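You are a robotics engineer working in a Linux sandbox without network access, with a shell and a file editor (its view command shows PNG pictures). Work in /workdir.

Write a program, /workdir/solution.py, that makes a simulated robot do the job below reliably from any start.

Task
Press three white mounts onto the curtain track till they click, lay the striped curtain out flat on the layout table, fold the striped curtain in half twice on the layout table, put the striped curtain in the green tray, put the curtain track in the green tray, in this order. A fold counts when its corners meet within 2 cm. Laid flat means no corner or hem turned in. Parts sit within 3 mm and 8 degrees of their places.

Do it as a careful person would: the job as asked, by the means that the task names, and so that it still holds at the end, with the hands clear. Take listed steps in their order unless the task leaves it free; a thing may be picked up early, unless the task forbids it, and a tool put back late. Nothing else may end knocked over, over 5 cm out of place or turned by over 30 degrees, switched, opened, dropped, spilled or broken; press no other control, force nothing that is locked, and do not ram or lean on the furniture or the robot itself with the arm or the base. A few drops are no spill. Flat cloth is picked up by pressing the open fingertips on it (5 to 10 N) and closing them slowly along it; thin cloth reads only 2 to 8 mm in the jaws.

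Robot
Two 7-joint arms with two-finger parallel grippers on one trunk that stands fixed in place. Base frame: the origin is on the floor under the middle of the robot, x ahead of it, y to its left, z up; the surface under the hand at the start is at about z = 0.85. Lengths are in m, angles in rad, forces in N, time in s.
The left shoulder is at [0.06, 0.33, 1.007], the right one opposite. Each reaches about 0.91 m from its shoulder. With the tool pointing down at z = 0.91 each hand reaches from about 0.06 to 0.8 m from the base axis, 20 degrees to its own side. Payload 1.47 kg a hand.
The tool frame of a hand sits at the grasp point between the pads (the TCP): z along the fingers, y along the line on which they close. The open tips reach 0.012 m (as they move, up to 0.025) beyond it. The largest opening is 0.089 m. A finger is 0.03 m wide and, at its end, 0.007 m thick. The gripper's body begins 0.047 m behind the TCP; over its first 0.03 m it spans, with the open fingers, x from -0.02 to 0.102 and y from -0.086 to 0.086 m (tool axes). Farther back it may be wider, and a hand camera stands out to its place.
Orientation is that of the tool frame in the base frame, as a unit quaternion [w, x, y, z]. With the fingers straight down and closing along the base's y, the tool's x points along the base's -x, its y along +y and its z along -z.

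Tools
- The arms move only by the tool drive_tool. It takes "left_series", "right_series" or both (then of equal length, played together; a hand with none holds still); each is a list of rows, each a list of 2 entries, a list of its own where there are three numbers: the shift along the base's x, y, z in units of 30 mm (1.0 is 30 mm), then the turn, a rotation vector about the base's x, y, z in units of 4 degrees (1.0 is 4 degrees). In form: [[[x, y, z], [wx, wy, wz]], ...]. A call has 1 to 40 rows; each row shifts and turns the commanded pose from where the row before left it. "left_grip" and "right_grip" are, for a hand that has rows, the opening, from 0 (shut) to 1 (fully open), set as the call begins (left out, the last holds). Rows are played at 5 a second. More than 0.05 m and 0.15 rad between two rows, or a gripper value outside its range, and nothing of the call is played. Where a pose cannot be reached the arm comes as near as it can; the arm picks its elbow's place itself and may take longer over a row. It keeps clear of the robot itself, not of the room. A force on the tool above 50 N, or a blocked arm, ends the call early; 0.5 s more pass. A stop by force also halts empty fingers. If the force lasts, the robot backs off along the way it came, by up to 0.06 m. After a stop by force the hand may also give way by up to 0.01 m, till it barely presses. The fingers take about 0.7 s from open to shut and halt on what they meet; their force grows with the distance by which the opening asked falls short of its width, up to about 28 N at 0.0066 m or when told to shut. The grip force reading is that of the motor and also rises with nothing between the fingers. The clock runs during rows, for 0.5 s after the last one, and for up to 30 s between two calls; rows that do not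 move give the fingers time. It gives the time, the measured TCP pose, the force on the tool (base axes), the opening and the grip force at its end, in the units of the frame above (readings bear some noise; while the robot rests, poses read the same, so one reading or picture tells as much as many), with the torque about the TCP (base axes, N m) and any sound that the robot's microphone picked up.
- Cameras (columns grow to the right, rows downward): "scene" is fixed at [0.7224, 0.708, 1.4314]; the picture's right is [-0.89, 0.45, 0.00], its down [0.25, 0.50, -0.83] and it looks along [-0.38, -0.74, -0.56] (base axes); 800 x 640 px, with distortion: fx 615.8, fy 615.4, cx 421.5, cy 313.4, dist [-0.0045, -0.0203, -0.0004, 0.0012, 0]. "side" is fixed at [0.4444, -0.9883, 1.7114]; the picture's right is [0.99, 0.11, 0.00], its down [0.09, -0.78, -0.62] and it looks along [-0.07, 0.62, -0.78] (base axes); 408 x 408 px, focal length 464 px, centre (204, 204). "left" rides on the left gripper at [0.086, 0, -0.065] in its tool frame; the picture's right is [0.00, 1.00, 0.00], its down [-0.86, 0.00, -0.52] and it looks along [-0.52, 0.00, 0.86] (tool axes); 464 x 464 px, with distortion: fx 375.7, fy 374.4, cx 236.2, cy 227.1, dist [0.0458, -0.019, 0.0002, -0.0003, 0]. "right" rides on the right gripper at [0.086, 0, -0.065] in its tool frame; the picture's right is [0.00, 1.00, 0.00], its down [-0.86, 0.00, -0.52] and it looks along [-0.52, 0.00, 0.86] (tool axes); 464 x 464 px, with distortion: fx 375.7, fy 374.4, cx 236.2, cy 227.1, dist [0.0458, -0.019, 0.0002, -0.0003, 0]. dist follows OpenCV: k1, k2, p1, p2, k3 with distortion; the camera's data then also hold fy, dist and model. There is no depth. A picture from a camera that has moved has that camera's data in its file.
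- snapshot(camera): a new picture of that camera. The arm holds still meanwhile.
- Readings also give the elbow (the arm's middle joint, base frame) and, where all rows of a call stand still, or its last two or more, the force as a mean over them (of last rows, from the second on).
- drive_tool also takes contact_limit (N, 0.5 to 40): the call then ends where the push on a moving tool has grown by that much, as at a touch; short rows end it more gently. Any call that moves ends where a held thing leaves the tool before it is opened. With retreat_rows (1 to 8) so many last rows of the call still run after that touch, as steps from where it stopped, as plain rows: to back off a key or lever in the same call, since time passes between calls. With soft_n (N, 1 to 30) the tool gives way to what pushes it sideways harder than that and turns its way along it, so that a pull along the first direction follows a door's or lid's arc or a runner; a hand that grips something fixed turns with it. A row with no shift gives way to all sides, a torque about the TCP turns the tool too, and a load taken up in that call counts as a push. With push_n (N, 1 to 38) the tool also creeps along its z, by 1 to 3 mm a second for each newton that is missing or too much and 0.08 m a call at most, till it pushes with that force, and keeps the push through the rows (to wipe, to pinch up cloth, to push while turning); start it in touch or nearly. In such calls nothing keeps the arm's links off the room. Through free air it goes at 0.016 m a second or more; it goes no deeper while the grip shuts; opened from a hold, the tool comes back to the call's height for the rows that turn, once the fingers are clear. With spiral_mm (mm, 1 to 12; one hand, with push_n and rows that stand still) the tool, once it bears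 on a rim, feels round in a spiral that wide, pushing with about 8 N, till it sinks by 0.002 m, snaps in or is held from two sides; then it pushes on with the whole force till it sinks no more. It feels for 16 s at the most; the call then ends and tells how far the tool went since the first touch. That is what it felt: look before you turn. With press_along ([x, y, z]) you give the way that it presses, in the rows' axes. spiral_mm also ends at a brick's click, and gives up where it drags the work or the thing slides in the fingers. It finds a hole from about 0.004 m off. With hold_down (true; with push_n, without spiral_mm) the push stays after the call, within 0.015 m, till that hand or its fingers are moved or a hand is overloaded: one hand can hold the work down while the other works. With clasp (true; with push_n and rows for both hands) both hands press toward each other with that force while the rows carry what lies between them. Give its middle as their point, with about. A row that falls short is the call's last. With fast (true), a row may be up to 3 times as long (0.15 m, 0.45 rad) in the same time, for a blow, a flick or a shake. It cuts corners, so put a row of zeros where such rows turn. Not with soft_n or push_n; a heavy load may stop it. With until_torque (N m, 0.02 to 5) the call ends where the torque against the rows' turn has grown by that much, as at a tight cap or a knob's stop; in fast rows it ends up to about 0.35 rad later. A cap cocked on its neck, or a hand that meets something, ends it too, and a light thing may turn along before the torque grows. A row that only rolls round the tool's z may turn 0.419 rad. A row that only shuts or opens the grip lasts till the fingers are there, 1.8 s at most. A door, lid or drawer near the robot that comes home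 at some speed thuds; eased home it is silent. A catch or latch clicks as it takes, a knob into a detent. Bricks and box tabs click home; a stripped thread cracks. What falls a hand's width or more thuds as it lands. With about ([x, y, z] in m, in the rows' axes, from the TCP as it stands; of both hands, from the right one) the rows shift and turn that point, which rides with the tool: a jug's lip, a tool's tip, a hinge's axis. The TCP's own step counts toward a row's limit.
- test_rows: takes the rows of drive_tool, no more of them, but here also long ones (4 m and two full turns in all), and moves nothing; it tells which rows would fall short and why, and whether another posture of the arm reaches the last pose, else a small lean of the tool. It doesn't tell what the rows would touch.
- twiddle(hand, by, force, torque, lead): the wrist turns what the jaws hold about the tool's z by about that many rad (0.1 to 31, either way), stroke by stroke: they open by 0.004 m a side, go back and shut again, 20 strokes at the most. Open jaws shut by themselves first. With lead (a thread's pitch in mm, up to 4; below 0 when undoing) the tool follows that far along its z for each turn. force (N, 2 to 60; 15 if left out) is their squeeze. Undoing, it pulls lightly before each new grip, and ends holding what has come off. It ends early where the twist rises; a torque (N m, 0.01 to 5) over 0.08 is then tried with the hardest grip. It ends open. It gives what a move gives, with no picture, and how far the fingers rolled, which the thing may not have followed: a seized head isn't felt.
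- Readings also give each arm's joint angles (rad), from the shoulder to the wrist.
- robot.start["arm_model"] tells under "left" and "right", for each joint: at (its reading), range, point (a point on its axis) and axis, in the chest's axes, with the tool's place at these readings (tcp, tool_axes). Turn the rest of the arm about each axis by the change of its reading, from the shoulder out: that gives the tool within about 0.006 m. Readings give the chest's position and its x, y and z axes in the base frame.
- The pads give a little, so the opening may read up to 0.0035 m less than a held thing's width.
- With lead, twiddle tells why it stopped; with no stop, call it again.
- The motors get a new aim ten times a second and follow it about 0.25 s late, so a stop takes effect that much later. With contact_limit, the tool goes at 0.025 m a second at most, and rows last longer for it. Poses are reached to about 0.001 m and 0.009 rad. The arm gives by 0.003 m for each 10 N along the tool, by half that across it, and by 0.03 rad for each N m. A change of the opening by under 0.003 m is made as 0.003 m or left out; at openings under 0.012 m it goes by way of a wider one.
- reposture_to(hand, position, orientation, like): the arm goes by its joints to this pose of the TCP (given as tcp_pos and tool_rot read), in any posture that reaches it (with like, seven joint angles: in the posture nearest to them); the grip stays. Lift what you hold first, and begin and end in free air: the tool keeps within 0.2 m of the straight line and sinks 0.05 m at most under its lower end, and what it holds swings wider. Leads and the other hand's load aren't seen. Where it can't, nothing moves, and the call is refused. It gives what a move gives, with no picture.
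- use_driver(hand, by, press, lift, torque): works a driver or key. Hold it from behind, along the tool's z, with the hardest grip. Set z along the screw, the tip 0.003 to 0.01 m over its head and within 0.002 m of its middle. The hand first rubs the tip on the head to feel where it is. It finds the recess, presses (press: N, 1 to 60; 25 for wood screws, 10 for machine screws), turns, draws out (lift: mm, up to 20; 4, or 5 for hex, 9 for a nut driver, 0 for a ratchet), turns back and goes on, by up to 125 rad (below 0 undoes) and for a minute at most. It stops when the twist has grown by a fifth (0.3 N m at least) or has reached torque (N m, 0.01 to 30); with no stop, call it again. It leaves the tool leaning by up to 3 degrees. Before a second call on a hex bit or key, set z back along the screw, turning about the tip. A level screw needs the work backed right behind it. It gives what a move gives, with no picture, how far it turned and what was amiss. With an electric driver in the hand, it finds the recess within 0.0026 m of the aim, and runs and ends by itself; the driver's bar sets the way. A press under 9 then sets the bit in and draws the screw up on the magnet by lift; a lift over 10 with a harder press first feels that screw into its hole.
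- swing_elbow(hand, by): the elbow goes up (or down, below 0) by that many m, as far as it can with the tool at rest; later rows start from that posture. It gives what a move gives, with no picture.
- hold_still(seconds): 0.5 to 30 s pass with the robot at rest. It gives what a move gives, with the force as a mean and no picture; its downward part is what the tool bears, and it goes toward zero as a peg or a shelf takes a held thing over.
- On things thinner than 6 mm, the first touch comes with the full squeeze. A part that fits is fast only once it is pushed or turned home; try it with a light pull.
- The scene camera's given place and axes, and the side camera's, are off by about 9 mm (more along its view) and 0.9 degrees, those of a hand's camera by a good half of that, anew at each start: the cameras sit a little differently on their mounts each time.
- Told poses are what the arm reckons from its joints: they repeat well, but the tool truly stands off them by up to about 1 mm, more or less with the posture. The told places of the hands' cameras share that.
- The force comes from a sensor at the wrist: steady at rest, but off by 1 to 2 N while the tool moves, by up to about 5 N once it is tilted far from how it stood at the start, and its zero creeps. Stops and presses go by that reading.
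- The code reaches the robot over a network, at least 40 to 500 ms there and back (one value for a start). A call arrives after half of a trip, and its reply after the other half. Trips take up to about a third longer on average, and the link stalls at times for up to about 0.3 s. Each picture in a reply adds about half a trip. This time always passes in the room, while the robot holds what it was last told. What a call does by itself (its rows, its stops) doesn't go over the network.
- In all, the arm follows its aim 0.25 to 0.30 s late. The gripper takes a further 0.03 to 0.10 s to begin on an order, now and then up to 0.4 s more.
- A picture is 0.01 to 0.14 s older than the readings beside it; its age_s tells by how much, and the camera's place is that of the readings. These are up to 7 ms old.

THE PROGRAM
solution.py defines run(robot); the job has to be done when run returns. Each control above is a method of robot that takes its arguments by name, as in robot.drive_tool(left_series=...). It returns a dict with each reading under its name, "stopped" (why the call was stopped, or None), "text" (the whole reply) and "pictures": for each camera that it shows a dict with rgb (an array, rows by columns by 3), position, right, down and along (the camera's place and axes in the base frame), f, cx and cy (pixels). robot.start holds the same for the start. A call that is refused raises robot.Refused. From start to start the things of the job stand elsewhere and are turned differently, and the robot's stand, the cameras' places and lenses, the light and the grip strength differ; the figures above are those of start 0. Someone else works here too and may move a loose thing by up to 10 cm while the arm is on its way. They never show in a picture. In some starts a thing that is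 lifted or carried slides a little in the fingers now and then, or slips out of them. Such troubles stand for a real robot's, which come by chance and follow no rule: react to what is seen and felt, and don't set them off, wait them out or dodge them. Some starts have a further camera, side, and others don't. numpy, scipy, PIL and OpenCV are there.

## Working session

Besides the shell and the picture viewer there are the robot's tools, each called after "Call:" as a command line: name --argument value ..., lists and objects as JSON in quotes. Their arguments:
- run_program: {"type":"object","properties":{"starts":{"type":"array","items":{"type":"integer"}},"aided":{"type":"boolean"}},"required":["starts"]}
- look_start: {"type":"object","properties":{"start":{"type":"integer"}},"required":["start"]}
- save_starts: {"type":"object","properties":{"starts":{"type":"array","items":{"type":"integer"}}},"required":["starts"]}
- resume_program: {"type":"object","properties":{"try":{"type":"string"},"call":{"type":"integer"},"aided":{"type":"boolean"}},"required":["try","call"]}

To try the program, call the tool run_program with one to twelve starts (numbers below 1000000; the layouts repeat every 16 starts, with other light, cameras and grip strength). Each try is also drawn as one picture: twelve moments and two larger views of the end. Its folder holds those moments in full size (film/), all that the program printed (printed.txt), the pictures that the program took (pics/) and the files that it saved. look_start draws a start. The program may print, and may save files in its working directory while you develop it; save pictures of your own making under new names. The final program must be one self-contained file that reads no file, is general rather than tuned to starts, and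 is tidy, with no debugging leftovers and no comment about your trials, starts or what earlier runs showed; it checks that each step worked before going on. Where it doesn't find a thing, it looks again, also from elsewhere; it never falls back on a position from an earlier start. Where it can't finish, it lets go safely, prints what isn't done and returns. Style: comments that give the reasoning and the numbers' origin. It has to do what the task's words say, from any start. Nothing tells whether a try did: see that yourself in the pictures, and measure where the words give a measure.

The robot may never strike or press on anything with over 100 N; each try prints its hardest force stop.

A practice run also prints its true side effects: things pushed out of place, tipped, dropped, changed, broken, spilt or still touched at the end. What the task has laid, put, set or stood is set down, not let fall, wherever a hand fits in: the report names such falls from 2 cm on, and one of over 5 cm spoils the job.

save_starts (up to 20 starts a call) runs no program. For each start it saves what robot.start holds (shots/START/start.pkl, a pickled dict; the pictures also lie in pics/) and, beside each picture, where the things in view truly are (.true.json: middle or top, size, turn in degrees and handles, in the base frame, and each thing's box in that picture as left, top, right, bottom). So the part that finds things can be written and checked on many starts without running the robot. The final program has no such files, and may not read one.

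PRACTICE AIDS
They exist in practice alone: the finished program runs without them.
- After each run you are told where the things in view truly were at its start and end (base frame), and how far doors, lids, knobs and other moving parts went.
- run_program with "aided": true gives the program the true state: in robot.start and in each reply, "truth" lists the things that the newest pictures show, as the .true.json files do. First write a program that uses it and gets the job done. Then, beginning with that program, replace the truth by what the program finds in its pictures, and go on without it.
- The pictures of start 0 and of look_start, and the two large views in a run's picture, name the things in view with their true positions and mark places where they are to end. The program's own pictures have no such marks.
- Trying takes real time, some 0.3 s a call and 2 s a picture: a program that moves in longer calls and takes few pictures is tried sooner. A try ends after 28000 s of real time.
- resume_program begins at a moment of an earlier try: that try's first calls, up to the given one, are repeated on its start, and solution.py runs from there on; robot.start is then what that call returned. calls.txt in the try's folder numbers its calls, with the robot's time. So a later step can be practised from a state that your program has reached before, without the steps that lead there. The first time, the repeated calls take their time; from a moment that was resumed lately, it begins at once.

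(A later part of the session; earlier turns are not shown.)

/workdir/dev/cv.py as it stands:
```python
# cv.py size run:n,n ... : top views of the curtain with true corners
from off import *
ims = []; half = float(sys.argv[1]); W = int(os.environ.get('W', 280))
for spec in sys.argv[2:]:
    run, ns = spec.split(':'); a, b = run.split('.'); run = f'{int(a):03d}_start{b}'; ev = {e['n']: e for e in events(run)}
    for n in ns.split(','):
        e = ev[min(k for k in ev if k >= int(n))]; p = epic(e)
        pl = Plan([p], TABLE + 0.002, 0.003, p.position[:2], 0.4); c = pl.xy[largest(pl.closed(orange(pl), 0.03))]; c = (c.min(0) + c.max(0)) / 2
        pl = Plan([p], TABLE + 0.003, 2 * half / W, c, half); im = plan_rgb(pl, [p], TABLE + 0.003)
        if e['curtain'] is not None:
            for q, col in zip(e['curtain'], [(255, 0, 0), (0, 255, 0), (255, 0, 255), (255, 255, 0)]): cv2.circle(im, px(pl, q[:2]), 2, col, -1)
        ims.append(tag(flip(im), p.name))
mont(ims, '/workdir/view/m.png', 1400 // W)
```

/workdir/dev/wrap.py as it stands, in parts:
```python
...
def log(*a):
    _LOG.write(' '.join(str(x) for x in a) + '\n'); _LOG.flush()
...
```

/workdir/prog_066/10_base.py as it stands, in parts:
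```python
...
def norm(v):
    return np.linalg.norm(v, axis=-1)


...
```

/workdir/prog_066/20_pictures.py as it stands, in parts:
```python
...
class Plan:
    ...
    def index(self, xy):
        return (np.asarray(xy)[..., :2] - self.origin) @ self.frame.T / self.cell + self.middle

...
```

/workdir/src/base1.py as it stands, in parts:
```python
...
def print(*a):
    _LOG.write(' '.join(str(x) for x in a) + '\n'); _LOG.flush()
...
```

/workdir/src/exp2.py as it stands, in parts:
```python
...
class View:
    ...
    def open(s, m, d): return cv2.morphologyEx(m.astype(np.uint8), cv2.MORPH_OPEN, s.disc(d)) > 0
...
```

Call:
run_program --starts '[32,33,34,35,36,37,38,39,40,41,42,43]' --aided true

```text
start 32: the program ran to its end; ended at 329 s after 153 calls; force stops 0; side effects: kit mount0 is still touched; kit mount1 is still touched; kit mount2 is still touched; picture: runs/067_start32/film.png
truly, at the start (base frame, m): curtain track middle [0.461, -0.178, 0.86], turned -17.0 degrees; track mount middle [0.642, 0.292, 0.861], turned -148.0 degrees; track mount middle [0.693, -0.101, 0.861], turned -2.0 degrees; track mount middle [0.687, 0.17, 0.861], turned -55.0 degrees; striped curtain middle [0.343, 0.159, 0.866], its own corners [[0.33, 0.263, 0.851], [0.237, 0.146, 0.857], [0.45, 0.076, 0.851], [0.456, 0.247, 0.851]], 25% lying open; layout table top [0.44, -0.2, 0.85], turned -90.0 degrees; green tray top [0.385, -0.58, 0.854], turned -90.0 degrees; van curtain middle [0.38, 0.549, 0.851], its own corners [[0.217, 0.759, 0.851], [0.217, 0.355, 0.851], [0.535, 0.347, 0.851], [0.534, 0.749, 0.851]], 100% lying open; van curtain middle [0.76, 0.549, 0.851], its own corners [[0.597, 0.759, 0.851], [0.598, 0.355, 0.852], [0.915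, 0.346, 0.851], [0.914, 0.75, 0.851]], 100% lying open
truly, at the end (base frame, m): curtain track middle [0.63, -0.41, 0.86], turned -78.0 degrees; track mount middle [0.064, 0.116, 0.751], turned -71.0 degrees; track mount middle [0.101, -0.068, 0.751], turned 62.0 degrees; track mount middle [0.112, 0.101, 0.751], turned -79.0 degrees; striped curtain middle [0.379, -0.596, 0.856], its own corners [[0.276, -0.52, 0.86], [0.276, -0.53, 0.858], [0.276, -0.522, 0.855], [0.28, -0.519, 0.857]], 25% lying open; layout table top [0.44, -0.2, 0.85], turned -90.0 degrees; green tray top [0.385, -0.58, 0.854], turned -90.0 degrees; van curtain middle [0.38, 0.549, 0.851], its own corners [[0.217, 0.759, 0.851], [0.217, 0.355, 0.851], [0.535, 0.347, 0.851], [0.534, 0.749, 0.851]], 100% lying open
t111; 0.058 (-0.2, 0) 1 0.024 dlu flaw 0.017; F1 [15, 8] ; F2 17 [[-3,-14],[-3,-6],[4,2]]; t269; s0.009 17 [[-3,-14],[-3,-6],[4,2]]; s0.006 17 [[-3,-14],[-3,-6],[4,2]]; s0.004 15 [[-2,-13],[-3,-7],[4,1]]; tray 11 [[0,-10],[0,-2],[4,1]]; late

start 33: the program ran to its end; ended at 302 s after 147 calls; force stops 0; side effects: kit mount2 on the floor; kit mount0 is still touched; kit curtain is still touched; picture: runs/067_start33/film.png
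truly, at the start (base frame, m): curtain track middle [0.598, 0.0, 0.86], turned -118.0 degrees; track mount middle [0.696, 0.197, 0.861], turned -83.0 degrees; track mount middle [0.638, 0.317, 0.861], turned 95.0 degrees; track mount middle [0.628, 0.263, 0.861], turned -121.0 degrees; striped curtain middle [0.42, 0.329, 0.865], its own corners [[0.405, 0.436, 0.851], [0.309, 0.327, 0.851], [0.538, 0.25, 0.851], [0.475, 0.412, 0.854]], 27% lying open; layout table top [0.49, -0.05, 0.85], turned -90.0 degrees; green tray top [0.435, -0.43, 0.854], turned -90.0 degrees
truly, at the end (base frame, m): curtain track middle [0.7, -0.41, 0.86], turned -90.0 degrees; track mount middle [0.147, 0.113, 0.751], turned -61.0 degrees; track mount middle [0.638, 0.307, 0.861], turned 128.0 degrees; track mount middle [-1.266, -0.377, 0.011], turned 141.0 degrees; striped curtain middle [0.426, -0.458, 0.86], its own corners [[0.311, -0.399, 0.855], [0.315, -0.402, 0.856], [0.324, -0.396, 0.855], [0.329, -0.391, 0.856]], 24% lying open; layout table top [0.49, -0.05, 0.85], turned -90.0 degrees; green tray top [0.435, -0.43, 0.854], turned -90.0 degrees; kit tray middle [0.435, -0.43, 0.867], turned -90.0 degrees; lining carpet piece middle [0.502, -0.732, 0.851], its own corners [[0.38, -0.607, 0.854], [0.375, -0.845, 0.851], [0.616, -0.852, 0.852], [0.621, -0.613, 0.851]], 100% lying open; van curtain middle [0.43, 0.699, 0.851], its own corners [[0.267, 0.909, 0.851], [0.267, 0.505, 0.851], [0.585, 0.497, 0.851], [0.584, 0.899, 0.851]], 100% lying open
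t86; 0.05 (-0.2, 0.2) 1 0.034 dlu flaw 0.009; F1 [16, 13] ; F2 28 [[-4,-15],[11,-8],[19,1]]; t251; s0.009 19 [[1,-7],[11,-9],[19,1]]; s0.006 20 [[0,-7],[11,-9],[19,1]]; s0.004 20 [[0,-7],[11,-9],[19,1]]; late

start 34: the program ran to its end; ended at 289 s after 173 calls; force stops 0; side effects: kit mount1 is still touched; kit mount2 is still touched; picture: runs/067_start34/film.png
truly, at the start (base frame, m): curtain track middle [0.623, -0.159, 0.86], turned 87.0 degrees; track mount middle [0.613, 0.039, 0.861], turned 8.0 degrees; track mount middle [0.697, -0.12, 0.861], turned -12.0 degrees; track mount middle [0.51, 0.138, 0.861], turned -68.0 degrees; striped curtain middle [0.315, 0.329, 0.869], its own corners [[0.294, 0.44, 0.851], [0.204, 0.316, 0.852], [0.415, 0.228, 0.851], [0.408, 0.413, 0.851]], 24% lying open; layout table top [0.44, -0.05, 0.85], turned -90.0 degrees; green tray top [0.385, -0.43, 0.854], turned -90.0 degrees; kit tray middle [0.385, -0.43, 0.867], turned -90.0 degrees
truly, at the end (base frame, m): curtain track middle [0.65, -0.413, 0.86], turned 90.0 degrees; track mount middle [0.696, 0.062, 0.861], turned 38.0 degrees; track mount middle [0.129, -0.101, 0.751], turned -20.0 degrees; track mount middle [0.139, 0.132, 0.751], turned 43.0 degrees; striped curtain middle [0.386, -0.469, 0.857], its own corners [[0.295, -0.383, 0.859], [0.291, -0.394, 0.857], [0.278, -0.401, 0.855], [0.281, -0.403, 0.856]], 26% lying open; layout table top [0.44, -0.05, 0.85], turned -90.0 degrees; green tray top [0.385, -0.43, 0.854], turned -90.0 degrees; van curtain middle [0.38, 0.699, 0.851], its own corners [[0.217, 0.909, 0.851], [0.217, 0.505, 0.851], [0.535, 0.497, 0.851], [0.534, 0.899, 0.851]], 100% lying open
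t75; 0.068 (-0.2, 0.2) 1 0.044 dlulu flaw 0.009; F1 [3, 2] ; F2 40 [[-7,-10],[-23,-33],[-17,-36]]; t242; s0.009 40 [[-7,-8],[-26,-31],[-19,-34]]; s0.006 39 [[-6,-8],[-25,-30],[-19,-33]]; s0.004 39 [[-7,-8],[-27,-28],[-21,-31]]; tray 25 [[-4,-11],[-17,-18],[-14,-20]]; t289

start 35: the program ran to its end; ended at 312 s after 164 calls; force stops 0; side effects: kit mount1 on the floor; kit curtain is still touched; picture: runs/067_start35/film.png
truly, at the start (base frame, m): curtain track middle [0.748, -0.176, 0.86], turned -77.0 degrees; track mount middle [0.738, 0.171, 0.861], turned -24.0 degrees; track mount middle [0.525, -0.139, 0.861], turned 91.0 degrees; track mount middle [0.64, -0.133, 0.861], turned 108.0 degrees; striped curtain middle [0.504, 0.218, 0.866], its own corners [[0.503, 0.311, 0.851], [0.395, 0.213, 0.851], [0.615, 0.116, 0.851], [0.593, 0.3, 0.851]], 25% lying open; layout table top [0.54, -0.15, 0.85], turned -90.0 degrees; green tray top [0.485, -0.53, 0.854], turned -90.0 degrees
truly, at the end (base frame, m): curtain track middle [0.74, -0.41, 0.86], turned -79.0 degrees; track mount middle [0.196, 0.097, 0.057], turned -48.0 degrees; track mount middle [0.197, -0.468, 0.011], turned 144.0 degrees; track mount middle [0.192, -0.099, 0.057], turned 118.0 degrees; striped curtain middle [0.445, 0.024, 0.859], its own corners [[0.434, 0.255, 0.851], [0.435, -0.04, 0.852], [0.466, -0.206, 0.851], [0.459, 0.155, 0.85]], 30% lying open; layout table top [0.54, -0.15, 0.85], turned -90.0 degrees; green tray top [0.485, -0.53, 0.854], turned -90.0 degrees; kit tray middle [0.485, -0.53, 0.867], turned -90.0 degrees
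t92; 0.058 (-0.25, 0.25) 0 0.024 dlususususulate

start 36: the program ran to its end; ended at 271 s after 140 calls; force stops 0; side effects: kit mount1 is still touched; picture: runs/067_start36/film.png
truly, at the start (base frame, m): curtain track middle [0.606, -0.048, 0.86], turned 77.0 degrees; track mount middle [0.706, 0.279, 0.861], turned 180.0 degrees; track mount middle [0.688, 0.232, 0.861], turned -23.0 degrees; track mount middle [0.594, 0.386, 0.861], turned -6.0 degrees; striped curtain middle [0.42, 0.305, 0.865], its own corners [[0.398, 0.416, 0.851], [0.312, 0.309, 0.858], [0.529, 0.245, 0.851], [0.506, 0.399, 0.851]], 29% lying open; layout table top [0.49, -0.1, 0.85], turned -90.0 degrees; green tray top [0.435, -0.48, 0.854], turned -90.0 degrees
truly, at the end (base frame, m): curtain track middle [0.7, -0.41, 0.86], turned 90.0 degrees; track mount middle [0.145, 0.101, 0.773], turned 179.0 degrees; track mount middle [0.144, 0.099, 0.751], turned -43.0 degrees; track mount middle [0.594, 0.386, 0.861], turned -6.0 degrees; striped curtain middle [0.439, -0.499, 0.857], its own corners [[0.345, -0.415, 0.858], [0.338, -0.431, 0.859], [0.346, -0.412, 0.855], [0.35, -0.412, 0.856]], 26% lying open; layout table top [0.49, -0.1, 0.85], turned -90.0 degrees; green tray top [0.435, -0.48, 0.854], turned -90.0 degrees; van curtain middle [0.43, 0.649, 0.851], its own corners [[0.267, 0.859, 0.851], [0.267, 0.455, 0.851], [0.585, 0.447, 0.851], [0.584, 0.849, 0.851]], 100% lying open
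t78; 0.058 (-0.2, 0) 1 0.034 dlu flaw 0.015; F1 [10, 12] ; F2 15 [[-6,-12],[-3,-4],[3,0]]; t235; tray 22 [[-7,-16],[1,3],[5,3]]; t270

start 37: the program ran to its end; ended at 298 s after 171 calls; force stops 0; side effects: kit mount0 is still touched; kit mount1 is still touched; kit mount2 is still touched; picture: runs/067_start37/film.png
truly, at the start (base frame, m): curtain track middle [0.646, 0.013, 0.86], turned 75.0 degrees; track mount middle [0.45, -0.033, 0.861], turned 101.0 degrees; track mount middle [0.704, 0.223, 0.861], turned -139.0 degrees; track mount middle [0.41, 0.095, 0.861], turned -114.0 degrees; striped curtain middle [0.372, 0.22, 0.865], its own corners [[0.35, 0.332, 0.851], [0.257, 0.21, 0.851], [0.481, 0.146, 0.851], [0.459, 0.316, 0.851]], 28% lying open; layout table top [0.44, -0.15, 0.85], turned -90.0 degrees; green tray top [0.385, -0.53, 0.854], turned -90.0 degrees
truly, at the end (base frame, m): curtain track middle [0.641, -0.41, 0.86], turned 102.0 degrees; track mount middle [0.121, -0.1, 0.751], turned 109.0 degrees; track mount middle [0.121, 0.099, 0.751], turned -138.0 degrees; track mount middle [0.117, -0.133, 0.751], turned 72.0 degrees; striped curtain middle [0.35, 0.066, 0.855], its own corners [[0.503, -0.148, 0.851], [0.412, 0.171, 0.851], [0.231, 0.283, 0.854], [0.217, -0.043, 0.864]], 63% lying open; layout table top [0.44, -0.15, 0.85], turned -90.0 degrees; green tray top [0.385, -0.53, 0.854], turned -90.0 degrees; kit tray middle [0.385, -0.53, 0.867], turned -90.0 degrees; fabric swatch middle [0.85, 0.152, 0.852], its own corners [[0.75, 0.201, 0.851], [0.751, 0.201, 0.854], [0.95, 0.196, 0.853], [0.949, 0.198, 0.851]], 52% lying open; van curtain middle [0.38, 0.599, 0.851], its own corners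 [[0.217, 0.809, 0.851], [0.217, 0.405, 0.851], [0.535, 0.397, 0.851], [0.534, 0.799, 0.851]], 100% lying open
t81; 0.05 (-0.2, 0.2) 1 0.044 dlususuluslate

start 38: the program ran to its end; ended at 220 s after 143 calls; force stops 0; side effects: kit mount2 is still touched; picture: runs/067_start38/film.png
truly, at the start (base frame, m): curtain track middle [0.559, 0.172, 0.86], turned -176.0 degrees; track mount middle [0.532, 0.379, 0.861], turned -33.0 degrees; track mount middle [0.684, -0.001, 0.861], turned -33.0 degrees; track mount middle [0.606, -0.179, 0.861], turned 148.0 degrees; striped curtain middle [0.37, 0.355, 0.865], its own corners [[0.348, 0.466, 0.851], [0.262, 0.359, 0.858], [0.479, 0.295, 0.851], [0.456, 0.449, 0.851]], 29% lying open; layout table top [0.44, -0.05, 0.85], turned -90.0 degrees; green tray top [0.385, -0.43, 0.854], turned -90.0 degrees
truly, at the end (base frame, m): curtain track middle [0.65, -0.409, 0.86], turned -90.0 degrees; track mount middle [0.532, 0.379, 0.861], turned -33.0 degrees; track mount middle [0.683, -0.002, 0.861], turned -28.0 degrees; track mount middle [0.126, -0.099, 0.751], turned 143.0 degrees; striped curtain middle [0.378, -0.452, 0.857], its own corners [[0.278, -0.378, 0.857], [0.274, -0.39, 0.859], [0.272, -0.376, 0.855], [0.281, -0.376, 0.856]], 26% lying open; layout table top [0.44, -0.05, 0.85], turned -90.0 degrees; green tray top [0.385, -0.43, 0.854], turned -90.0 degrees; van curtain middle [0.38, 0.699, 0.851], its own corners [[0.217, 0.909, 0.851], [0.217, 0.505, 0.851], [0.535, 0.497, 0.851], [0.534, 0.899, 0.851]], 100% lying open
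t69; 0.068 (-0.2, 0.2) 1 0.024 dlu flaw 0.011; F1 [13, 16] ; F2 18 [[-9,-12],[-10,-1],[2,2]]; t194; tray 15 [[-4,-12],[-6,2],[3,2]]; t219

start 39: the program ran to its end; ended at 294 s after 177 calls; force stops 1, the hardest at 61 N; side effects: none; picture: runs/067_start39/film.png
truly, at the start (base frame, m): curtain track middle [0.58, 0.003, 0.86], turned -150.0 degrees; track mount middle [0.679, 0.287, 0.861], turned -23.0 degrees; track mount middle [0.641, 0.124, 0.861], turned 121.0 degrees; track mount middle [0.691, 0.358, 0.861], turned 53.0 degrees; striped curtain middle [0.47, 0.305, 0.865], its own corners [[0.448, 0.416, 0.851], [0.362, 0.309, 0.858], [0.579, 0.245, 0.851], [0.556, 0.399, 0.851]], 29% lying open; layout table top [0.54, -0.1, 0.85], turned -90.0 degrees; green tray top [0.485, -0.48, 0.854], turned -90.0 degrees
truly, at the end (base frame, m): curtain track middle [0.741, -0.41, 0.86], turned -90.0 degrees; track mount middle [0.19, 0.1, 0.057], turned -26.0 degrees; track mount middle [0.526, -0.091, 0.861], turned 158.0 degrees; track mount middle [0.691, 0.358, 0.861], turned 53.0 degrees; striped curtain middle [0.45, 0.016, 0.861], its own corners [[0.456, -0.221, 0.855], [0.484, 0.028, 0.85], [0.34, 0.17, 0.857], [0.359, 0.036, 0.854]], 37% lying open; layout table top [0.54, -0.1, 0.85], turned -90.0 degrees; green tray top [0.485, -0.48, 0.854], turned -90.0 degrees; kit tray middle [0.485, -0.48, 0.867], turned -90.0 degrees
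t77; 0.058 (-0.25, 0.25) 0 0.034 dlusulsusulate

start 40: the program ran to its end; ended at 258 s after 150 calls; force stops 0; side effects: kit mount2 is still touched; picture: runs/067_start40/film.png
truly, at the start (base frame, m): curtain track middle [0.549, 0.208, 0.86], turned -5.0 degrees; track mount middle [0.752, 0.315, 0.861], turned 127.0 degrees; track mount middle [0.633, 0.29, 0.861], turned -108.0 degrees; track mount middle [0.592, 0.111, 0.861], turned -16.0 degrees; striped curtain middle [0.42, 0.405, 0.865], its own corners [[0.398, 0.516, 0.851], [0.312, 0.409, 0.858], [0.529, 0.345, 0.851], [0.506, 0.499, 0.851]], 29% lying open; layout table top [0.49, 0.0, 0.85], turned -90.0 degrees; green tray top [0.435, -0.38, 0.854], turned -90.0 degrees; van curtain middle [0.43, 0.749, 0.851], its own corners [[0.267, 0.959, 0.851], [0.267, 0.555, 0.851], [0.585, 0.547, 0.851], [0.584, 0.949, 0.851]], 100% lying open; kit tray middle [0.435, -0.38, 0.867], turned -90.0 degrees
truly, at the end (base frame, m): curtain track middle [0.7, -0.411, 0.86], turned -90.0 degrees; track mount middle [0.752, 0.315, 0.861], turned 127.0 degrees; track mount middle [0.572, 0.221, 0.861], turned -10.0 degrees; track mount middle [0.141, 0.098, 0.751], turned -18.0 degrees; striped curtain middle [0.435, -0.41, 0.857], its own corners [[0.335, -0.332, 0.858], [0.328, -0.358, 0.864], [0.336, -0.327, 0.855], [0.34, -0.328, 0.856]], 26% lying open; layout table top [0.49, 0.0, 0.85], turned -90.0 degrees; green tray top [0.435, -0.38, 0.854], turned -90.0 degrees; van curtain middle [0.43, 0.749, 0.851], its own corners [[0.267, 0.959, 0.851], [0.267, 0.555, 0.851], [0.585, 0.547, 0.851], [0.584, 0.949, 0.851]], 100% lying open
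t72; 0.058 (-0.2, 0) 1 0.044 dlu flaw 0.009; F1 [12, 11] ; F2 18 [[-5,-13],[-2,0],[3,2]]; t211; s0.009 18 [[-5,-13],[-2,0],[3,2]]; s0.006 18 [[-5,-13],[-2,0],[3,2]]; s0.004 18 [[-5,-13],[-2,0],[3,2]]; tray 33 [[-7,-26],[1,5],[5,4]]; t257

start 41: the program ran to its end; ended at 232 s after 144 calls; force stops 0; side effects: kit mount2 is still touched; picture: runs/067_start41/film.png
truly, at the start (base frame, m): curtain track middle [0.569, 0.241, 0.86], turned 2.0 degrees; track mount middle [0.608, 0.463, 0.861], turned 69.0 degrees; track mount middle [0.654, 0.336, 0.861], turned -9.0 degrees; track mount middle [0.622, -0.045, 0.861], turned -124.0 degrees; striped curtain middle [0.33, 0.374, 0.871], its own corners [[0.318, 0.487, 0.851], [0.221, 0.371, 0.851], [0.447, 0.327, 0.851], [0.392, 0.444, 0.851]], 23% lying open; layout table top [0.44, 0.0, 0.85], turned -90.0 degrees; green tray top [0.385, -0.38, 0.854], turned -90.0 degrees
truly, at the end (base frame, m): curtain track middle [0.65, -0.41, 0.86], turned 90.0 degrees; track mount middle [0.608, 0.463, 0.861], turned 69.0 degrees; track mount middle [0.654, 0.336, 0.861], turned -9.0 degrees; track mount middle [0.124, -0.1, 0.751], turned -119.0 degrees; striped curtain middle [0.389, -0.398, 0.858], its own corners [[0.288, -0.315, 0.855], [0.285, -0.323, 0.856], [0.3, -0.317, 0.855], [0.306, -0.31, 0.855]], 26% lying open; layout table top [0.44, 0.0, 0.85], turned -90.0 degrees; green tray top [0.385, -0.38, 0.854], turned -90.0 degrees; van curtain middle [0.38, 0.749, 0.851], its own corners [[0.217, 0.959, 0.851], [0.217, 0.555, 0.851], [0.535, 0.547, 0.851], [0.534, 0.949, 0.851]], 100% lying open
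t61; 0.05 (-0.2, 0.2) 1 0.024 dlu flaw 0.009; F1 [12, 12] ; F2 42 [[-2,-14],[39,-17],[17,1]]; t186; s0.009 42 [[-2,-14],[39,-17],[17,1]]; s0.006 42 [[-2,-14],[39,-17],[17,1]]; s0.004 42 [[-3,-15],[39,-18],[17,1]]; tray 24 [[-3,-8],[12,-2],[18,5]]; t232

start 42: the program ran to its end; ended at 264 s after 156 calls; force stops 0; side effects: none; picture: runs/067_start42/film.png
truly, at the start (base frame, m): curtain track middle [0.658, -0.145, 0.86], turned -166.0 degrees; track mount middle [0.698, 0.057, 0.861], turned -150.0 degrees; track mount middle [0.616, 0.248, 0.861], turned 143.0 degrees; track mount middle [0.574, -0.012, 0.861], turned -86.0 degrees; striped curtain middle [0.457, 0.256, 0.868], its own corners [[0.441, 0.374, 0.851], [0.349, 0.249, 0.851], [0.572, 0.192, 0.851], [0.522, 0.348, 0.851]], 26% lying open; layout table top [0.54, -0.1, 0.85], turned -90.0 degrees; green tray top [0.485, -0.48, 0.854], turned -90.0 degrees
truly, at the end (base frame, m): curtain track middle [0.741, -0.409, 0.86], turned -90.0 degrees; track mount middle [0.216, 0.032, 0.057], turned 142.0 degrees; track mount middle [0.143, -0.17, 0.057], turned -167.0 degrees; track mount middle [0.19, -0.1, 0.057], turned -98.0 degrees; striped curtain middle [0.482, -0.516, 0.857], its own corners [[0.38, -0.434, 0.855], [0.379, -0.447, 0.856], [0.376, -0.448, 0.855], [0.389, -0.438, 0.855]], 25% lying open; layout table top [0.54, -0.1, 0.85], turned -90.0 degrees; green tray top [0.485, -0.48, 0.854], turned -90.0 degrees; van curtain middle [0.48, 0.649, 0.851], its own corners [[0.317, 0.859, 0.851], [0.317, 0.455, 0.851], [0.635, 0.447, 0.851], [0.634, 0.849, 0.851]], 100% lying open
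t79; 0.068 (-0.2, 0.2) 1 0.034 dlu flaw 0.008; F1 [14, 8] ; F2 27 [[-4,-14],[-13,-23],[5,-2]]; t214; s0.009 31 [[-4,-14],[-15,-27],[4,-6]]; s0.006 31 [[-4,-14],[-15,-27],[4,-7]]; s0.004 31 [[-4,-14],[-15,-27],[4,-7]]; tray 16 [[-1,-13],[-4,-14],[9,-4]]; t264

start 43: the program ran to its end; ended at 275 s after 169 calls; force stops 0; side effects: kit mount2 is still touched; picture: runs/067_start43/film.png
truly, at the start (base frame, m): curtain track middle [0.751, -0.066, 0.86], turned 63.0 degrees; track mount middle [0.614, 0.13, 0.861], turned 98.0 degrees; track mount middle [0.503, -0.06, 0.861], turned -24.0 degrees; track mount middle [0.663, 0.184, 0.861], turned 134.0 degrees; striped curtain middle [0.47, 0.255, 0.865], its own corners [[0.448, 0.366, 0.851], [0.362, 0.259, 0.858], [0.579, 0.195, 0.851], [0.556, 0.349, 0.851]], 29% lying open; layout table top [0.54, -0.15, 0.85], turned -90.0 degrees; green tray top [0.485, -0.53, 0.854], turned -90.0 degrees
truly, at the end (base frame, m): curtain track middle [0.742, -0.413, 0.86], turned -79.0 degrees; track mount middle [0.179, 0.092, 0.057], turned 115.0 degrees; track mount middle [0.191, -0.099, 0.057], turned -58.0 degrees; track mount middle [0.148, 0.074, 0.062], turned 139.0 degrees; striped curtain middle [0.48, -0.567, 0.857], its own corners [[0.38, -0.494, 0.867], [0.375, -0.507, 0.863], [0.383, -0.493, 0.855], [0.383, -0.487, 0.857]], 25% lying open; layout table top [0.54, -0.15, 0.85], turned -90.0 degrees; green tray top [0.485, -0.53, 0.854], turned -90.0 degrees; van curtain middle [0.48, 0.599, 0.851], its own corners [[0.317, 0.809, 0.851], [0.317, 0.405, 0.851], [0.635, 0.397, 0.851], [0.634, 0.799, 0.851]], 100% lying open
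t77; 0.058 (-0.25, 0.25) 0 0.044 dlu flaw 0.014; F1 [13, 14] ; F2 21 [[-8,-11],[2,-3],[4,5]]; t221; s0.009 21 [[-8,-11],[2,-3],[4,5]]; s0.006 21 [[-8,-11],[2,-3],[4,5]]; s0.004 21 [[-8,-11],[2,-3],[4,5]]; tray 22 [[-5,-13],[3,1],[3,7]]; t274
```

```bash
cd /workdir/dev; python3 f6.py 067; for s in 35 37 39 34; do echo == $s; python3 ls.py 067_start$s -c | grep -v "< scene\|move_track\|take\|> pinch" | cut -c1-330 | head -14; done
```

```text
067.32 0.058 (-0.2, 0) 1          F1 10 [-2,-15] 23 [-1,-8] w [[3.6,3.1]] hang z [16,2,-1] end x [-3,-3,4] y [-14,-6,2] max 17
067.33 0.05 (-0.2, 0.2) 1         F1 10 [-6,-15] 23 [0,-13] w [[7.6,3.2]] hang z [19,0,-1] end x [-4,11,19] y [-15,-8,1] max 28
067.34 0.068 (-0.2, 0.2) 1        F1 10 [-2,-3] 23 [2,0] w [[2.7,2.7]] hang z [13,18,21] end x [-7,-23,-17] y [-10,-33,-36] max 40
067.36 0.058 (-0.2, 0) 1          F1 10 [-3,-10] 23 [-2,-12] w [[3.6,2.9]] hang z [15,0,-1] end x [-6,-3,3] y [-12,-4,0] max 15
067.38 0.068 (-0.2, 0.2) 1        F1 10 [-4,-13] 23 [-2,-16] w [[2.7,2.7]] hang z [15,-3,-1] end x [-9,-10,2] y [-12,-1,2] max 18
067.40 0.058 (-0.2, 0) 1          F1 10 [-2,-11] 23 [-3,-11] w [[3.5,3.2]] hang z [16,-3,-2] end x [-5,-2,3] y [-13,0,2] max 18
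067.41 0.05 (-0.2, 0.2) 1         F1 10 [-3,-12] 23 [-3,-12] w [[2.3,3.2]] hang z [15,16,-2] end x [-2,39,17] y [-14,-17,1] max 42
067.42 0.068 (-0.2, 0.2) 1        F1 10 [-1,-14] 23 [1,-8] w [[2.4,2.8]] hang z [19,16,2] end x [-4,-13,5] y [-14,-23,-2] max 27
067.43 0.058 (-0.25, 0.25) 0      F1 10 [-8,-11] 23 [-4,-14] w [[3.5,3.2]] hang z [16,-3,-5] end x [-8,2,4] y [-11,-3,5] max 21
== 35
    T curtain [[.503 .311 .851] [.395 .213 .851] [.615 .116 .851] [.593 .3 .851]] top .906 open .25
 [22 drive l1 {g: .67} t=34] heard: thud
 [30 drive r1 {g: .67} t=49] heard: thud thud
 [36 drive r1 {g: .67} t=62] heard: thud
53 VAR .058 (-.25 .25 0
53 > lay_flat True
55 < cloth flaw .224 rag .027 box [[.414 .197] [.575 .058] [.6 .272] [.43 .339]] corners [([.395 .216] 0 0 ([.587 .081] 1 0 ([.618 .276] 1 0 ([.596 .297] 1 0 ([.499 .337] 0 0 ([.407 .272] 0 0]
55 > drag
    T curtain [[.465 .143 .851] [.405 .064 .851] [.505 -.245 .851] [.672 .016 .851]] top .889 open .46
71 < cloth flaw .159 rag .021 box [[.403 .001] [.455 -.259] [.689 .021] [.425 .167]] corners [([.46 -.248] 1 0 ([.675 .016] 1 1 ([.446 .159] 0 0]
71 > lay
    T curtain [[.21 .118 1.219] [.196 .128 .875] [.194 -.189 .885] [.215 -.127 1.224]] top 1.26 open .1
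86 > spread
    T curtain [[.661 .121 .853] [.309 .175 .851] [.29 -.149 .851] [.702 -.163 .852]] top .873 open .95
== 37
    T curtain [[.35 .332 .851] [.257 .21 .851] [.481 .146 .851] [.459 .316 .851]] top .903 open .28
 [22 drive l1 {g: .67} t=31] heard: thud
 [28 drive r1 {g: .67} t=42] heard: thud
 [34 drive r1 {g: .67} t=53] heard: thud
    T curtain [[.286 .17 .851] [.201 .099 .851] [.166 -.11 .74] [.377 -.022 .851]] top .893 open .37
51 VAR .05 (-.2 .2 1
51 > lay_flat True
53 < cloth flaw .165 rag .020 box [[.142 -.14] [.379 -.051] [.27 .167] [.099 .098]] corners [([.099 .003] 1 0 ([.119 -.052] 0 0 ([.144 -.126] 1 0 ([.378 -.021] 1 1 ([.285 .169] 0 1 ([.19 .143] 0 0 ([.147 .137] 1 0]
53 > drag
    T curtain [[.424 .06 .851] [.139 .033 .741] [.16 -.241 .741] [.396 -.227 .851]] top .872 open .68
69 < cloth flaw .101 rag .033 box [[.106 -.251] [.41 -.273] [.428 .055] [.125 .055]] corners [([.112 -.232] 1 0 ([.15 -.261] 1 0 ([.364 -.272] 1 0 ([.423 .06] 0 1 ([.152 .079] 1 0 ([.106 -.022] 1 0 ([.108 -.081] 1 0]
69 > lay
84 > spread
    T curtain [[.603 .159 .851] [.206 .082 .851] [.268 -.244 .851] [.525 -.102 .851]] top .868 open .92
== 39
    T curtain [[.448 .416 .851] [.362 .309 .858] [.579 .245 .851] [.556 .399 .851]] top .911 open .29
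 [30 drive l1 {g: .67} t=46] heard: thud
48 VAR .058 (-.25 .25 0
48 > lay_flat True
50 < cloth flaw .205 rag .021 box [[.385 .229] [.575 .162] [.586 .377] [.378 .422]] corners [([.362 .303] 0 0 ([.575 .183] 1 0 ([.589 .354] 1 0 ([.554 .397] 1 0 ([.429 .428] 0 0]
50 > drag
    T curtain [[.378 .165 .851] [.372 .04 .851] [.497 -.195 .855] [.57 .076 .852]] top .889 open .37
66 < cloth flaw .128 rag .017 box [[.391 -.101] [.469 -.29] [.572 .081] [.358 .175]] corners [([.466 -.249] 1 0 ([.573 .022] 1 0 ([.558 .088] 0 0 ([.378 .163] 0 1 ([.357 .062] 0 0]
66 > lay
99 < pinch False
    T curtain [[.379 .159 .851] [.372 .04 .851] [.502 -.178 .857] [.544 .085 .85]] top .889 open .36
101 < cloth flaw .199 rag .017 box [[.41 -.167] [.501 -.255] [.551 .097] [.349 .173]] corners [([.352 .061] 0 1 ([.481 -.237] 1 0 ([.539 .095] 0 0 ([.378 .159] 0 1]
101 > shake_out 2
    T curtain [[.414 -.064 .852] [.506 -.052 .851] [.504 .121 .858] [.435 .037 .851]] top .891 open .27
== 34
    T curtain [[.294 .44 .851] [.204 .316 .852] [.415 .228 .851] [.408 .413 .851]] top .914 open .24
 [28 drive l1 {g: .67} t=39] heard: thud
 [34 drive r1 {g: .67} t=50] heard: thud
51 VAR .068 (-.2 .2 1
51 > lay_flat True
53 < cloth flaw .218 rag .029 box [[.21 .294] [.419 .193] [.414 .355] [.256 .46]] corners [([.395 .211] 1 0 ([.42 .233] 1 0 ([.42 .321] 1 0 ([.399 .394] 1 0 ([.386 .409] 1 0 ([.284 .449] 0 0 ([.224 .378] 0 0 ([.204 .323] 0 0]
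53 > drag
    T curtain [[.316 .153 .851] [.271 .054 .85] [.378 -.246 .851] [.521 .07 .851]] top .896 open .44
69 < cloth flaw .179 rag .023 box [[.282 -.074] [.37 -.263] [.53 .076] [.258 .153]] corners [([.363 -.248] 1 0 ([.522 .073] 1 1 ([.314 .15] 0 0 ([.268 .116] 0 0 ([.252 .065] 0 0]
69 > lay
    T curtain [[.154 .054 1.239] [.108 .11 .849] [.094 -.188 .893] [.119 -.108 1.222]] top 1.258 open .09
82 > spread
    T curtain [[.613 .144 .851] [.201 .175 .851] [.204 -.151 .851] [.607 -.136 .851]] top .874 open .92
90 < cloth flaw .037 rag .010 box [[.199 -.153] [.608 -.134] [.601 .155] [.201 .183]] corners [([.203 -.152] 1 1 ([.607 -.136] 1 1 ([.61 .144] 0 1 ([.202 .175] 0 1]
```

```bash
cd /workdir/dev; python3 ls.py 067_start34 -c 82 130 | grep -v "< scene\|move_track\|take\|> pinch" | cut -c1-330 | head -14; for s in 35 37 39; do grep -n "snaps\|^> shake\|^> lay\|^> drag" ../runs/067_start$s/log.txt | sed -n '/lay_flat/,$p' | cut -d: -f2 | awk '{printf "%s ", ($1==">") ? $2 : $1}'; echo; done; W=280 python3 cv.py 0.26 67.35:55,71,90 67.37:53,69,90 67.39:50,66,101 67.34:53,69,90,110 67.32:60,75
```

```text
82 > spread
    T curtain [[.613 .144 .851] [.201 .175 .851] [.204 -.151 .851] [.607 -.136 .851]] top .874 open .92
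90 < cloth flaw .037 rag .010 box [[.199 -.153] [.608 -.134] [.601 .155] [.201 .183]] corners [([.203 -.152] 1 1 ([.607 -.136] 1 1 ([.61 .144] 0 1 ([.202 .175] 0 1]
90 > lay
103 > spread
    T curtain [[.607 .15 .851] [.202 .153 .851] [.198 -.175 .851] [.608 -.179 .853]] top .857 open .99
111 < cloth flaw .009 rag .006 box [[.192 -.176] [.608 -.176] [.608 .155] [.2 .152]] corners [([.197 -.175] 1 1 ([.609 -.177] 1 1 ([.606 .15] 0 1 ([.202 .153] 0 1]
111 < cloth flaw .009 rag .006 box [[.192 -.176] [.608 -.176] [.608 .155] [.2 .152]] corners [([.197 -.175] 1 1 ([.609 -.177] 1 1 ([.606 .15] 0 1 ([.202 .153] 0 1]
111 > fold 0 0
    T curtain [[.23 .163 .854] [.228 .16 .854] [.232 -.17 .852] [.23 -.17 .851]] top .863 open .5
127 < cloth flaw .121 rag .006 box [[.226 -.172] [.434 -.166] [.43 .166] [.225 .166]] corners [([.229 -.169] 1 1 ([.433 -.167] 1 0 ([.431 .165] 0 0 ([.229 .163] 0 1]
127 > checked 1
129 GAPS F1 [3 2] [[-2,-3],[2,-333],[0,-333]]
129 > fold .12 1.5707
lay_flat [55 drag [69 [71 lay [94 [96 shake_out [115 shake_out [134 shake_out [153 shake_out 
lay_flat [53 drag [67 [69 lay [92 shake_out [111 shake_out [139 lay [160 shake_out 
lay_flat [50 drag [64 [66 lay [101 shake_out [121 lay [129 shake_out [149 shake_out 
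```

View /workdir/view/m.png

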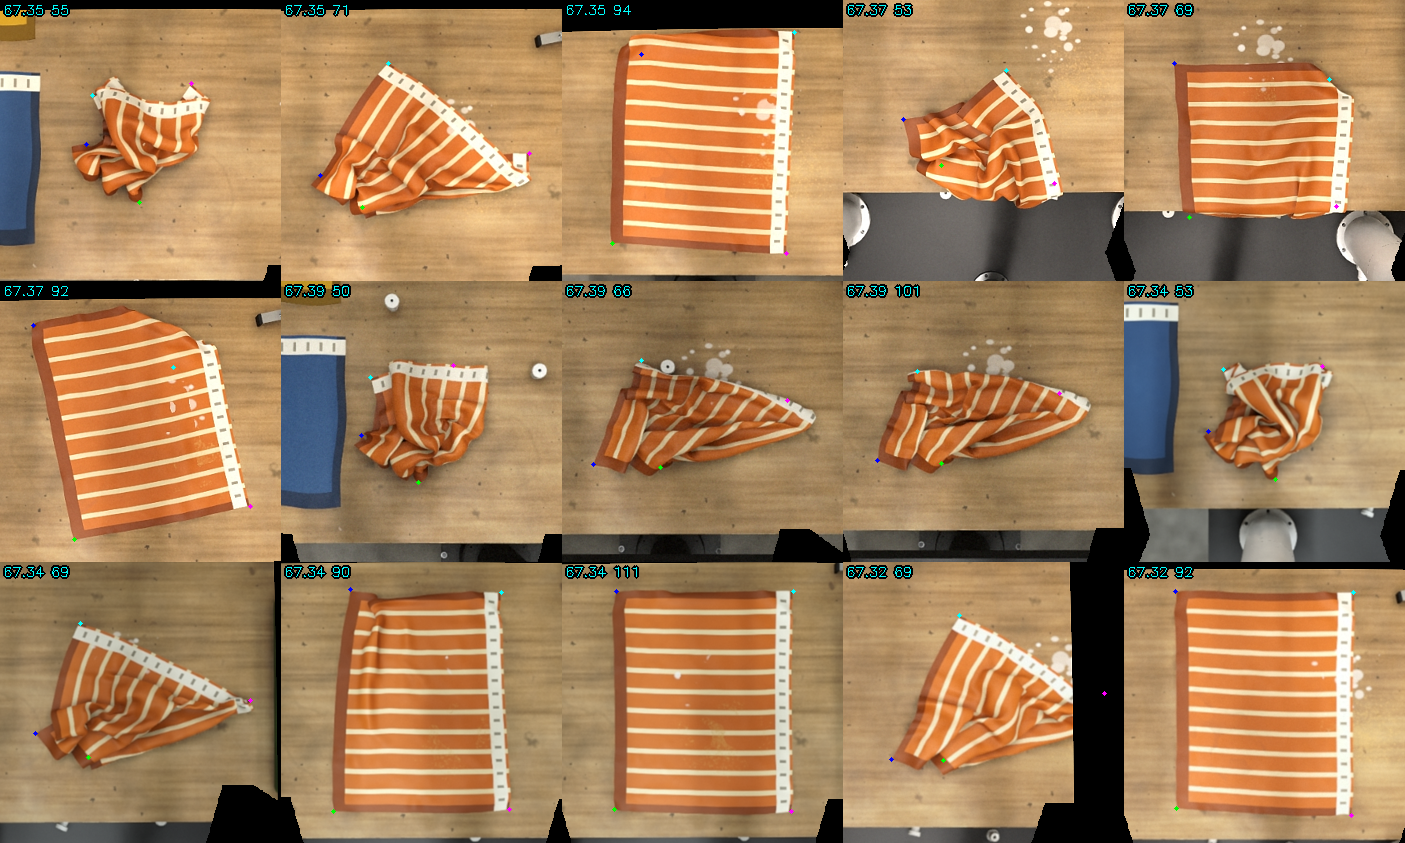

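```bash
cd /workdir/dev; cat > g1.py <<'EOF'
import sys, re, ast, glob, numpy as np
np.set_printoptions(legacy='1.25')
for f in sorted(glob.glob('/workdir/runs/06*_start*/log.txt') + glob.glob('/workdir/runs/05[89]_start*/log.txt')):
    out = []; pend = False; ev = ''
    for l in open(f):
        if l.startswith(('> lay', '> drag', '> shake', '> fold ')) and not l.startswith('> lay_flat'): ev += l[2]; pend = l.startswith('> lay')
        if l.startswith('   T curtain'): c = np.array(ast.literal_eval(l[l.index('[['):l.index(']]') + 2]))[:, :2]
        if l.startswith('< cloth') and pend:
            pend = False
            s = [np.linalg.norm(c[i] - c[i - 1]) for i in (1, 2, 3, 0)]
            if min(s[0], s[2]) > 0.395 and min(s[1], s[3]) > 0.31:
                u = (c[0] - c[1] + c[3] - c[2]) / 2; v = (c[0] - c[3] + c[1] - c[2]) / 2
                out.append(f'{ev}: g={u @ v / np.linalg.norm(u) / np.linalg.norm(v):.3f} {np.round(np.array(s) * 1000).astype(int).tolist()}')
    if out and (len(out) > 1 or not out[0].startswith('dl:') or '067' in f): print(f.split('/')[-2], *out)
EOF
python3 g1.py
```

```text
058_start13 dll: g=-0.002 [398, 323, 402, 313]
058_start15 dll: g=0.026 [401, 319, 400, 313]
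058_start3 dl: g=0.033 [404, 329, 402, 319] dll: g=0.023 [405, 319, 409, 332]
058_start7 dl: g=0.051 [405, 326, 398, 321] dlsssslll: g=0.019 [397, 321, 406, 326]
059_start0 dl: g=0.054 [405, 325, 395, 312] dll: g=0.027 [400, 316, 401, 325]
060_start16 dl: g=0.022 [402, 325, 415, 329] dll: g=0.021 [396, 329, 404, 327] dlll: g=0.019 [408, 326, 401, 324]
060_start20 dl: g=0.047 [404, 326, 406, 311] dll: g=0.019 [401, 329, 409, 321]
063_start16 dl: g=0.020 [405, 322, 407, 327] dll: g=-0.002 [400, 326, 411, 330]
065_start25 dlsl: g=-0.003 [412, 320, 405, 329]
067_start32 dl: g=0.023 [404, 325, 414, 330]
067_start33 dl: g=0.032 [401, 327, 409, 322]
067_start34 dll: g=-0.004 [405, 328, 410, 329]
067_start36 dl: g=0.046 [402, 327, 405, 313]
067_start38 dl: g=0.037 [405, 329, 409, 321]
067_start40 dl: g=0.035 [405, 328, 408, 322]
067_start41 dl: g=0.026 [404, 330, 412, 327]
067_start42 dl: g=0.023 [402, 326, 411, 330]
067_start43 dl: g=0.045 [400, 325, 402, 319]
```

```bash
cd /workdir/dev; python3 ls.py 067_start34 -ca 90 111 | cut -c1-260 | grep -v "^ *< \|> pinch"
```

```text
 [90 snaps {camera: left} t=140]
90 < cloth flaw .037 rag .010 box [[.199 -.153] [.608 -.134] [.601 .155] [.201 .183]] corners [([.203 -.152] 1 1 ([.607 -.136] 1 1 ([.61 .144] 0 1 ([.202 .175] 0 1]
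90 > lay
 [91 drive l11 r11 {fast: True g: .45 g: .45} t=145]
 [92 drive l2 r2 {} t=146] | l [.5983 .1357 .9441] F[.3 .2 -.3] w.0401 gf0.1 | r [.5811 -.1075 .9452] F[-.3 -.1 .2] w.0401 gf0.1
 [93 drive l3 r3 {} t=148] | l [.5993 .1359 .8793] F[.4 .4 -.2] w.0401 gf0.0 | r [.5819 -.1076 .8791] F[.0 -.2 .1] w.0401 gf0.1
 [94 drive l2 r2 {push_n: 7} t=149] | l [.5994 .1354 .8756] F[-.7 .4 3.4] w.0401 gf0.6 | r [.5827 -.107 .8754] F[-1.1 -.4 3.8] w.0405 gf0.4
 [95 drive l1 r1 {push_n: 7 g: .34 g: .34} t=150] | l [.5958 .1329 .8764] F[1.1 .4 3.3] w.0299 gf0.1 | r [.5786 -.1032 .8763] F[-.1 .6 6.3] w.0296 gf0.5
    T curtain [[.608 .14 .852] [.202 .174 .851] [.204 -.152 .851] [.6 -.128 .851]] top .874 open .91
 [96 drive l1 r1 {push_n: 7 g: .22 g: .22} t=152] | l [.5913 .129 .8762] F[1.3 -.5 4.6] w.0204 gf0.0 | r [.5762 -.1017 .8768] F[1.2 -1.0 6.6] w.0197 gf0.0
    T curtain [[.6 .132 .85] [.202 .174 .851] [.204 -.152 .851] [.594 -.123 .851]] top .874 open .91
 [97 drive l1 r1 {push_n: 7 g: .11 g: .11} t=153] | l [.5877 .1267 .8763] F[1.0 .0 6.8] w.0105 gf0.0 | r [.5717 -.0965 .8764] F[1.4 -1.1 6.7] w.0095 gf0.1
    T curtain [[.591 .129 .854] [.202 .174 .851] [.204 -.152 .851] [.586 -.114 .851]] top .874 open .9
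 [98 drive l1 r1 {push_n: 7 g: .0 g: .0} t=155] | l [.5828 .1239 .8761] F[1.8 .5 6.3] w.002 gf4.2 | r [.5675 -.0933 .8762] F[.2 -1.5 6.5] w.002 gf8.9
    T curtain [[.583 .124 .855] [.202 .174 .851] [.204 -.152 .851] [.579 -.108 .851]] top .875 open .89
 [99 drive l3 r3 {} t=157] | l [.5802 .1243 .8791] F[.2 .0 -.1] w.002 gf4.5 | r [.5652 -.0931 .8793] F[.0 .0 .0] w.002 gf9.0
    T curtain [[.58 .124 .858] [.202 .174 .851] [.204 -.152 .851] [.576 -.108 .851]] top .875 open .89
 [100 drive l26 r26 {} t=162] | r [.1097 -.1023 1.264] F[.0 -.2 .3] w.002 gf8.9
    T curtain [[.109 .1 1.26] [.124 .138 .875] [.133 -.188 .894] [.12 -.102 1.223]] top 1.268 open .16
 [101 drive l1 r1 {contact_limit: 3} t=165] | r [.109 -.1371 1.2645] F[-.1 1.0 .0] w.002 gf9.0
    T curtain [[.109 .136 1.259] [.101 .128 .872] [.108 -.198 .89] [.12 -.137 1.224]] top 1.267 open .1
 [102 drive l4 r4 {} t=166] | r [.1087 -.1353 1.1948] F[-.1 -.1 .3] w.002 gf8.6
    T curtain [[.109 .135 1.188] [.111 .127 .802] [.111 -.199 .821] [.119 -.136 1.154]] top 1.197 open .1
 [103 drive l21 r21 {} t=171] | l [.5843 .1357 .8893] F[.5 -.1 -.3] w.002 gf4.2 | r [.5683 -.1354 .8885] F[-.2 .3 .5] w.002 gf8.8
    T curtain [[.585 .135 .868] [.201 .153 .851] [.198 -.175 .851] [.577 -.146 .851]] top .881 open .96
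103 > spread
 [104 drive l1 r1 {} t=172] | l [.5833 .1356 .8788] F[.2 -.1 .5] w.0024 gf3.8 | r [.5687 -.1359 .8798] F[-.1 .1 -.2] w.002 gf9.0
    T curtain [[.584 .136 .858] [.201 .153 .851] [.198 -.176 .851] [.58 -.15 .851]] top .873 open .96
 [105 drive l2 r2 {push_n: 4} t=173] | l [.5838 .135 .8763] F[.5 -.2 1.2] w.0024 gf4.5 | r [.5687 -.1359 .877] F[-.2 .2 .7] w.002 gf9.2
    T curtain [[.584 .135 .855] [.201 .153 .851] [.198 -.176 .851] [.581 -.15 .851]] top .87 open .96
 [106 drive l1 r1 {push_n: 4 g: .22 g: .22} t=174] | l [.5909 .1411 .8765] F[-.4 .0 2.8] w.019 gf1.1 | r [.5758 -.1414 .8769] F[.0 -.1 .2] w.0201 gf0.0
    T curtain [[.597 .147 .855] [.201 .153 .851] [.198 -.176 .851] [.594 -.162 .851]] top .867 open .97
 [107 drive l1 r1 {push_n: 4 g: .45 g: .45} t=175] | l [.5988 .1501 .8756] F[.2 -.4 .3] w.0405 gf0.3 | r [.5827 -.1508 .8758] F[-1.0 .3 2.7] w.0401 gf0.0
    T curtain [[.604 .155 .851] [.201 .153 .851] [.198 -.176 .851] [.608 -.179 .851]] top .856 open .99
 [108 drive l1 r1 {push_n: 4 g: .67 g: .67} t=176] | l [.6059 .1546 .873] F[.2 .1 .2] w.0595 gf0.1 | r [.5895 -.1561 .8744] F[-.1 .3 .1] w.0598 gf0.0
    T curtain [[.607 .15 .851] [.202 .153 .851] [.198 -.175 .851] [.608 -.179 .853]] top .857 open .99
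 [109 drive l3 r3 {} t=177]
 [110 drive l11 r11 {fast: True g: 1.0 g: 1.0} t=180]
 [111 snaps {camera: left} t=180]
111 < cloth flaw .009 rag .006 box [[.192 -.176] [.608 -.176] [.608 .155] [.2 .152]] corners [([.197 -.175] 1 1 ([.609 -.177] 1 1 ([.606 .15] 0 1 ([.202 .153] 0 1]
111 < cloth flaw .009 rag .006 box [[.192 -.176] [.608 -.176] [.608 .155] [.2 .152]] corners [([.197 -.175] 1 1 ([.609 -.177] 1 1 ([.606 .15] 0 1 ([.202 .153] 0 1]
111 > fold 0 0
```

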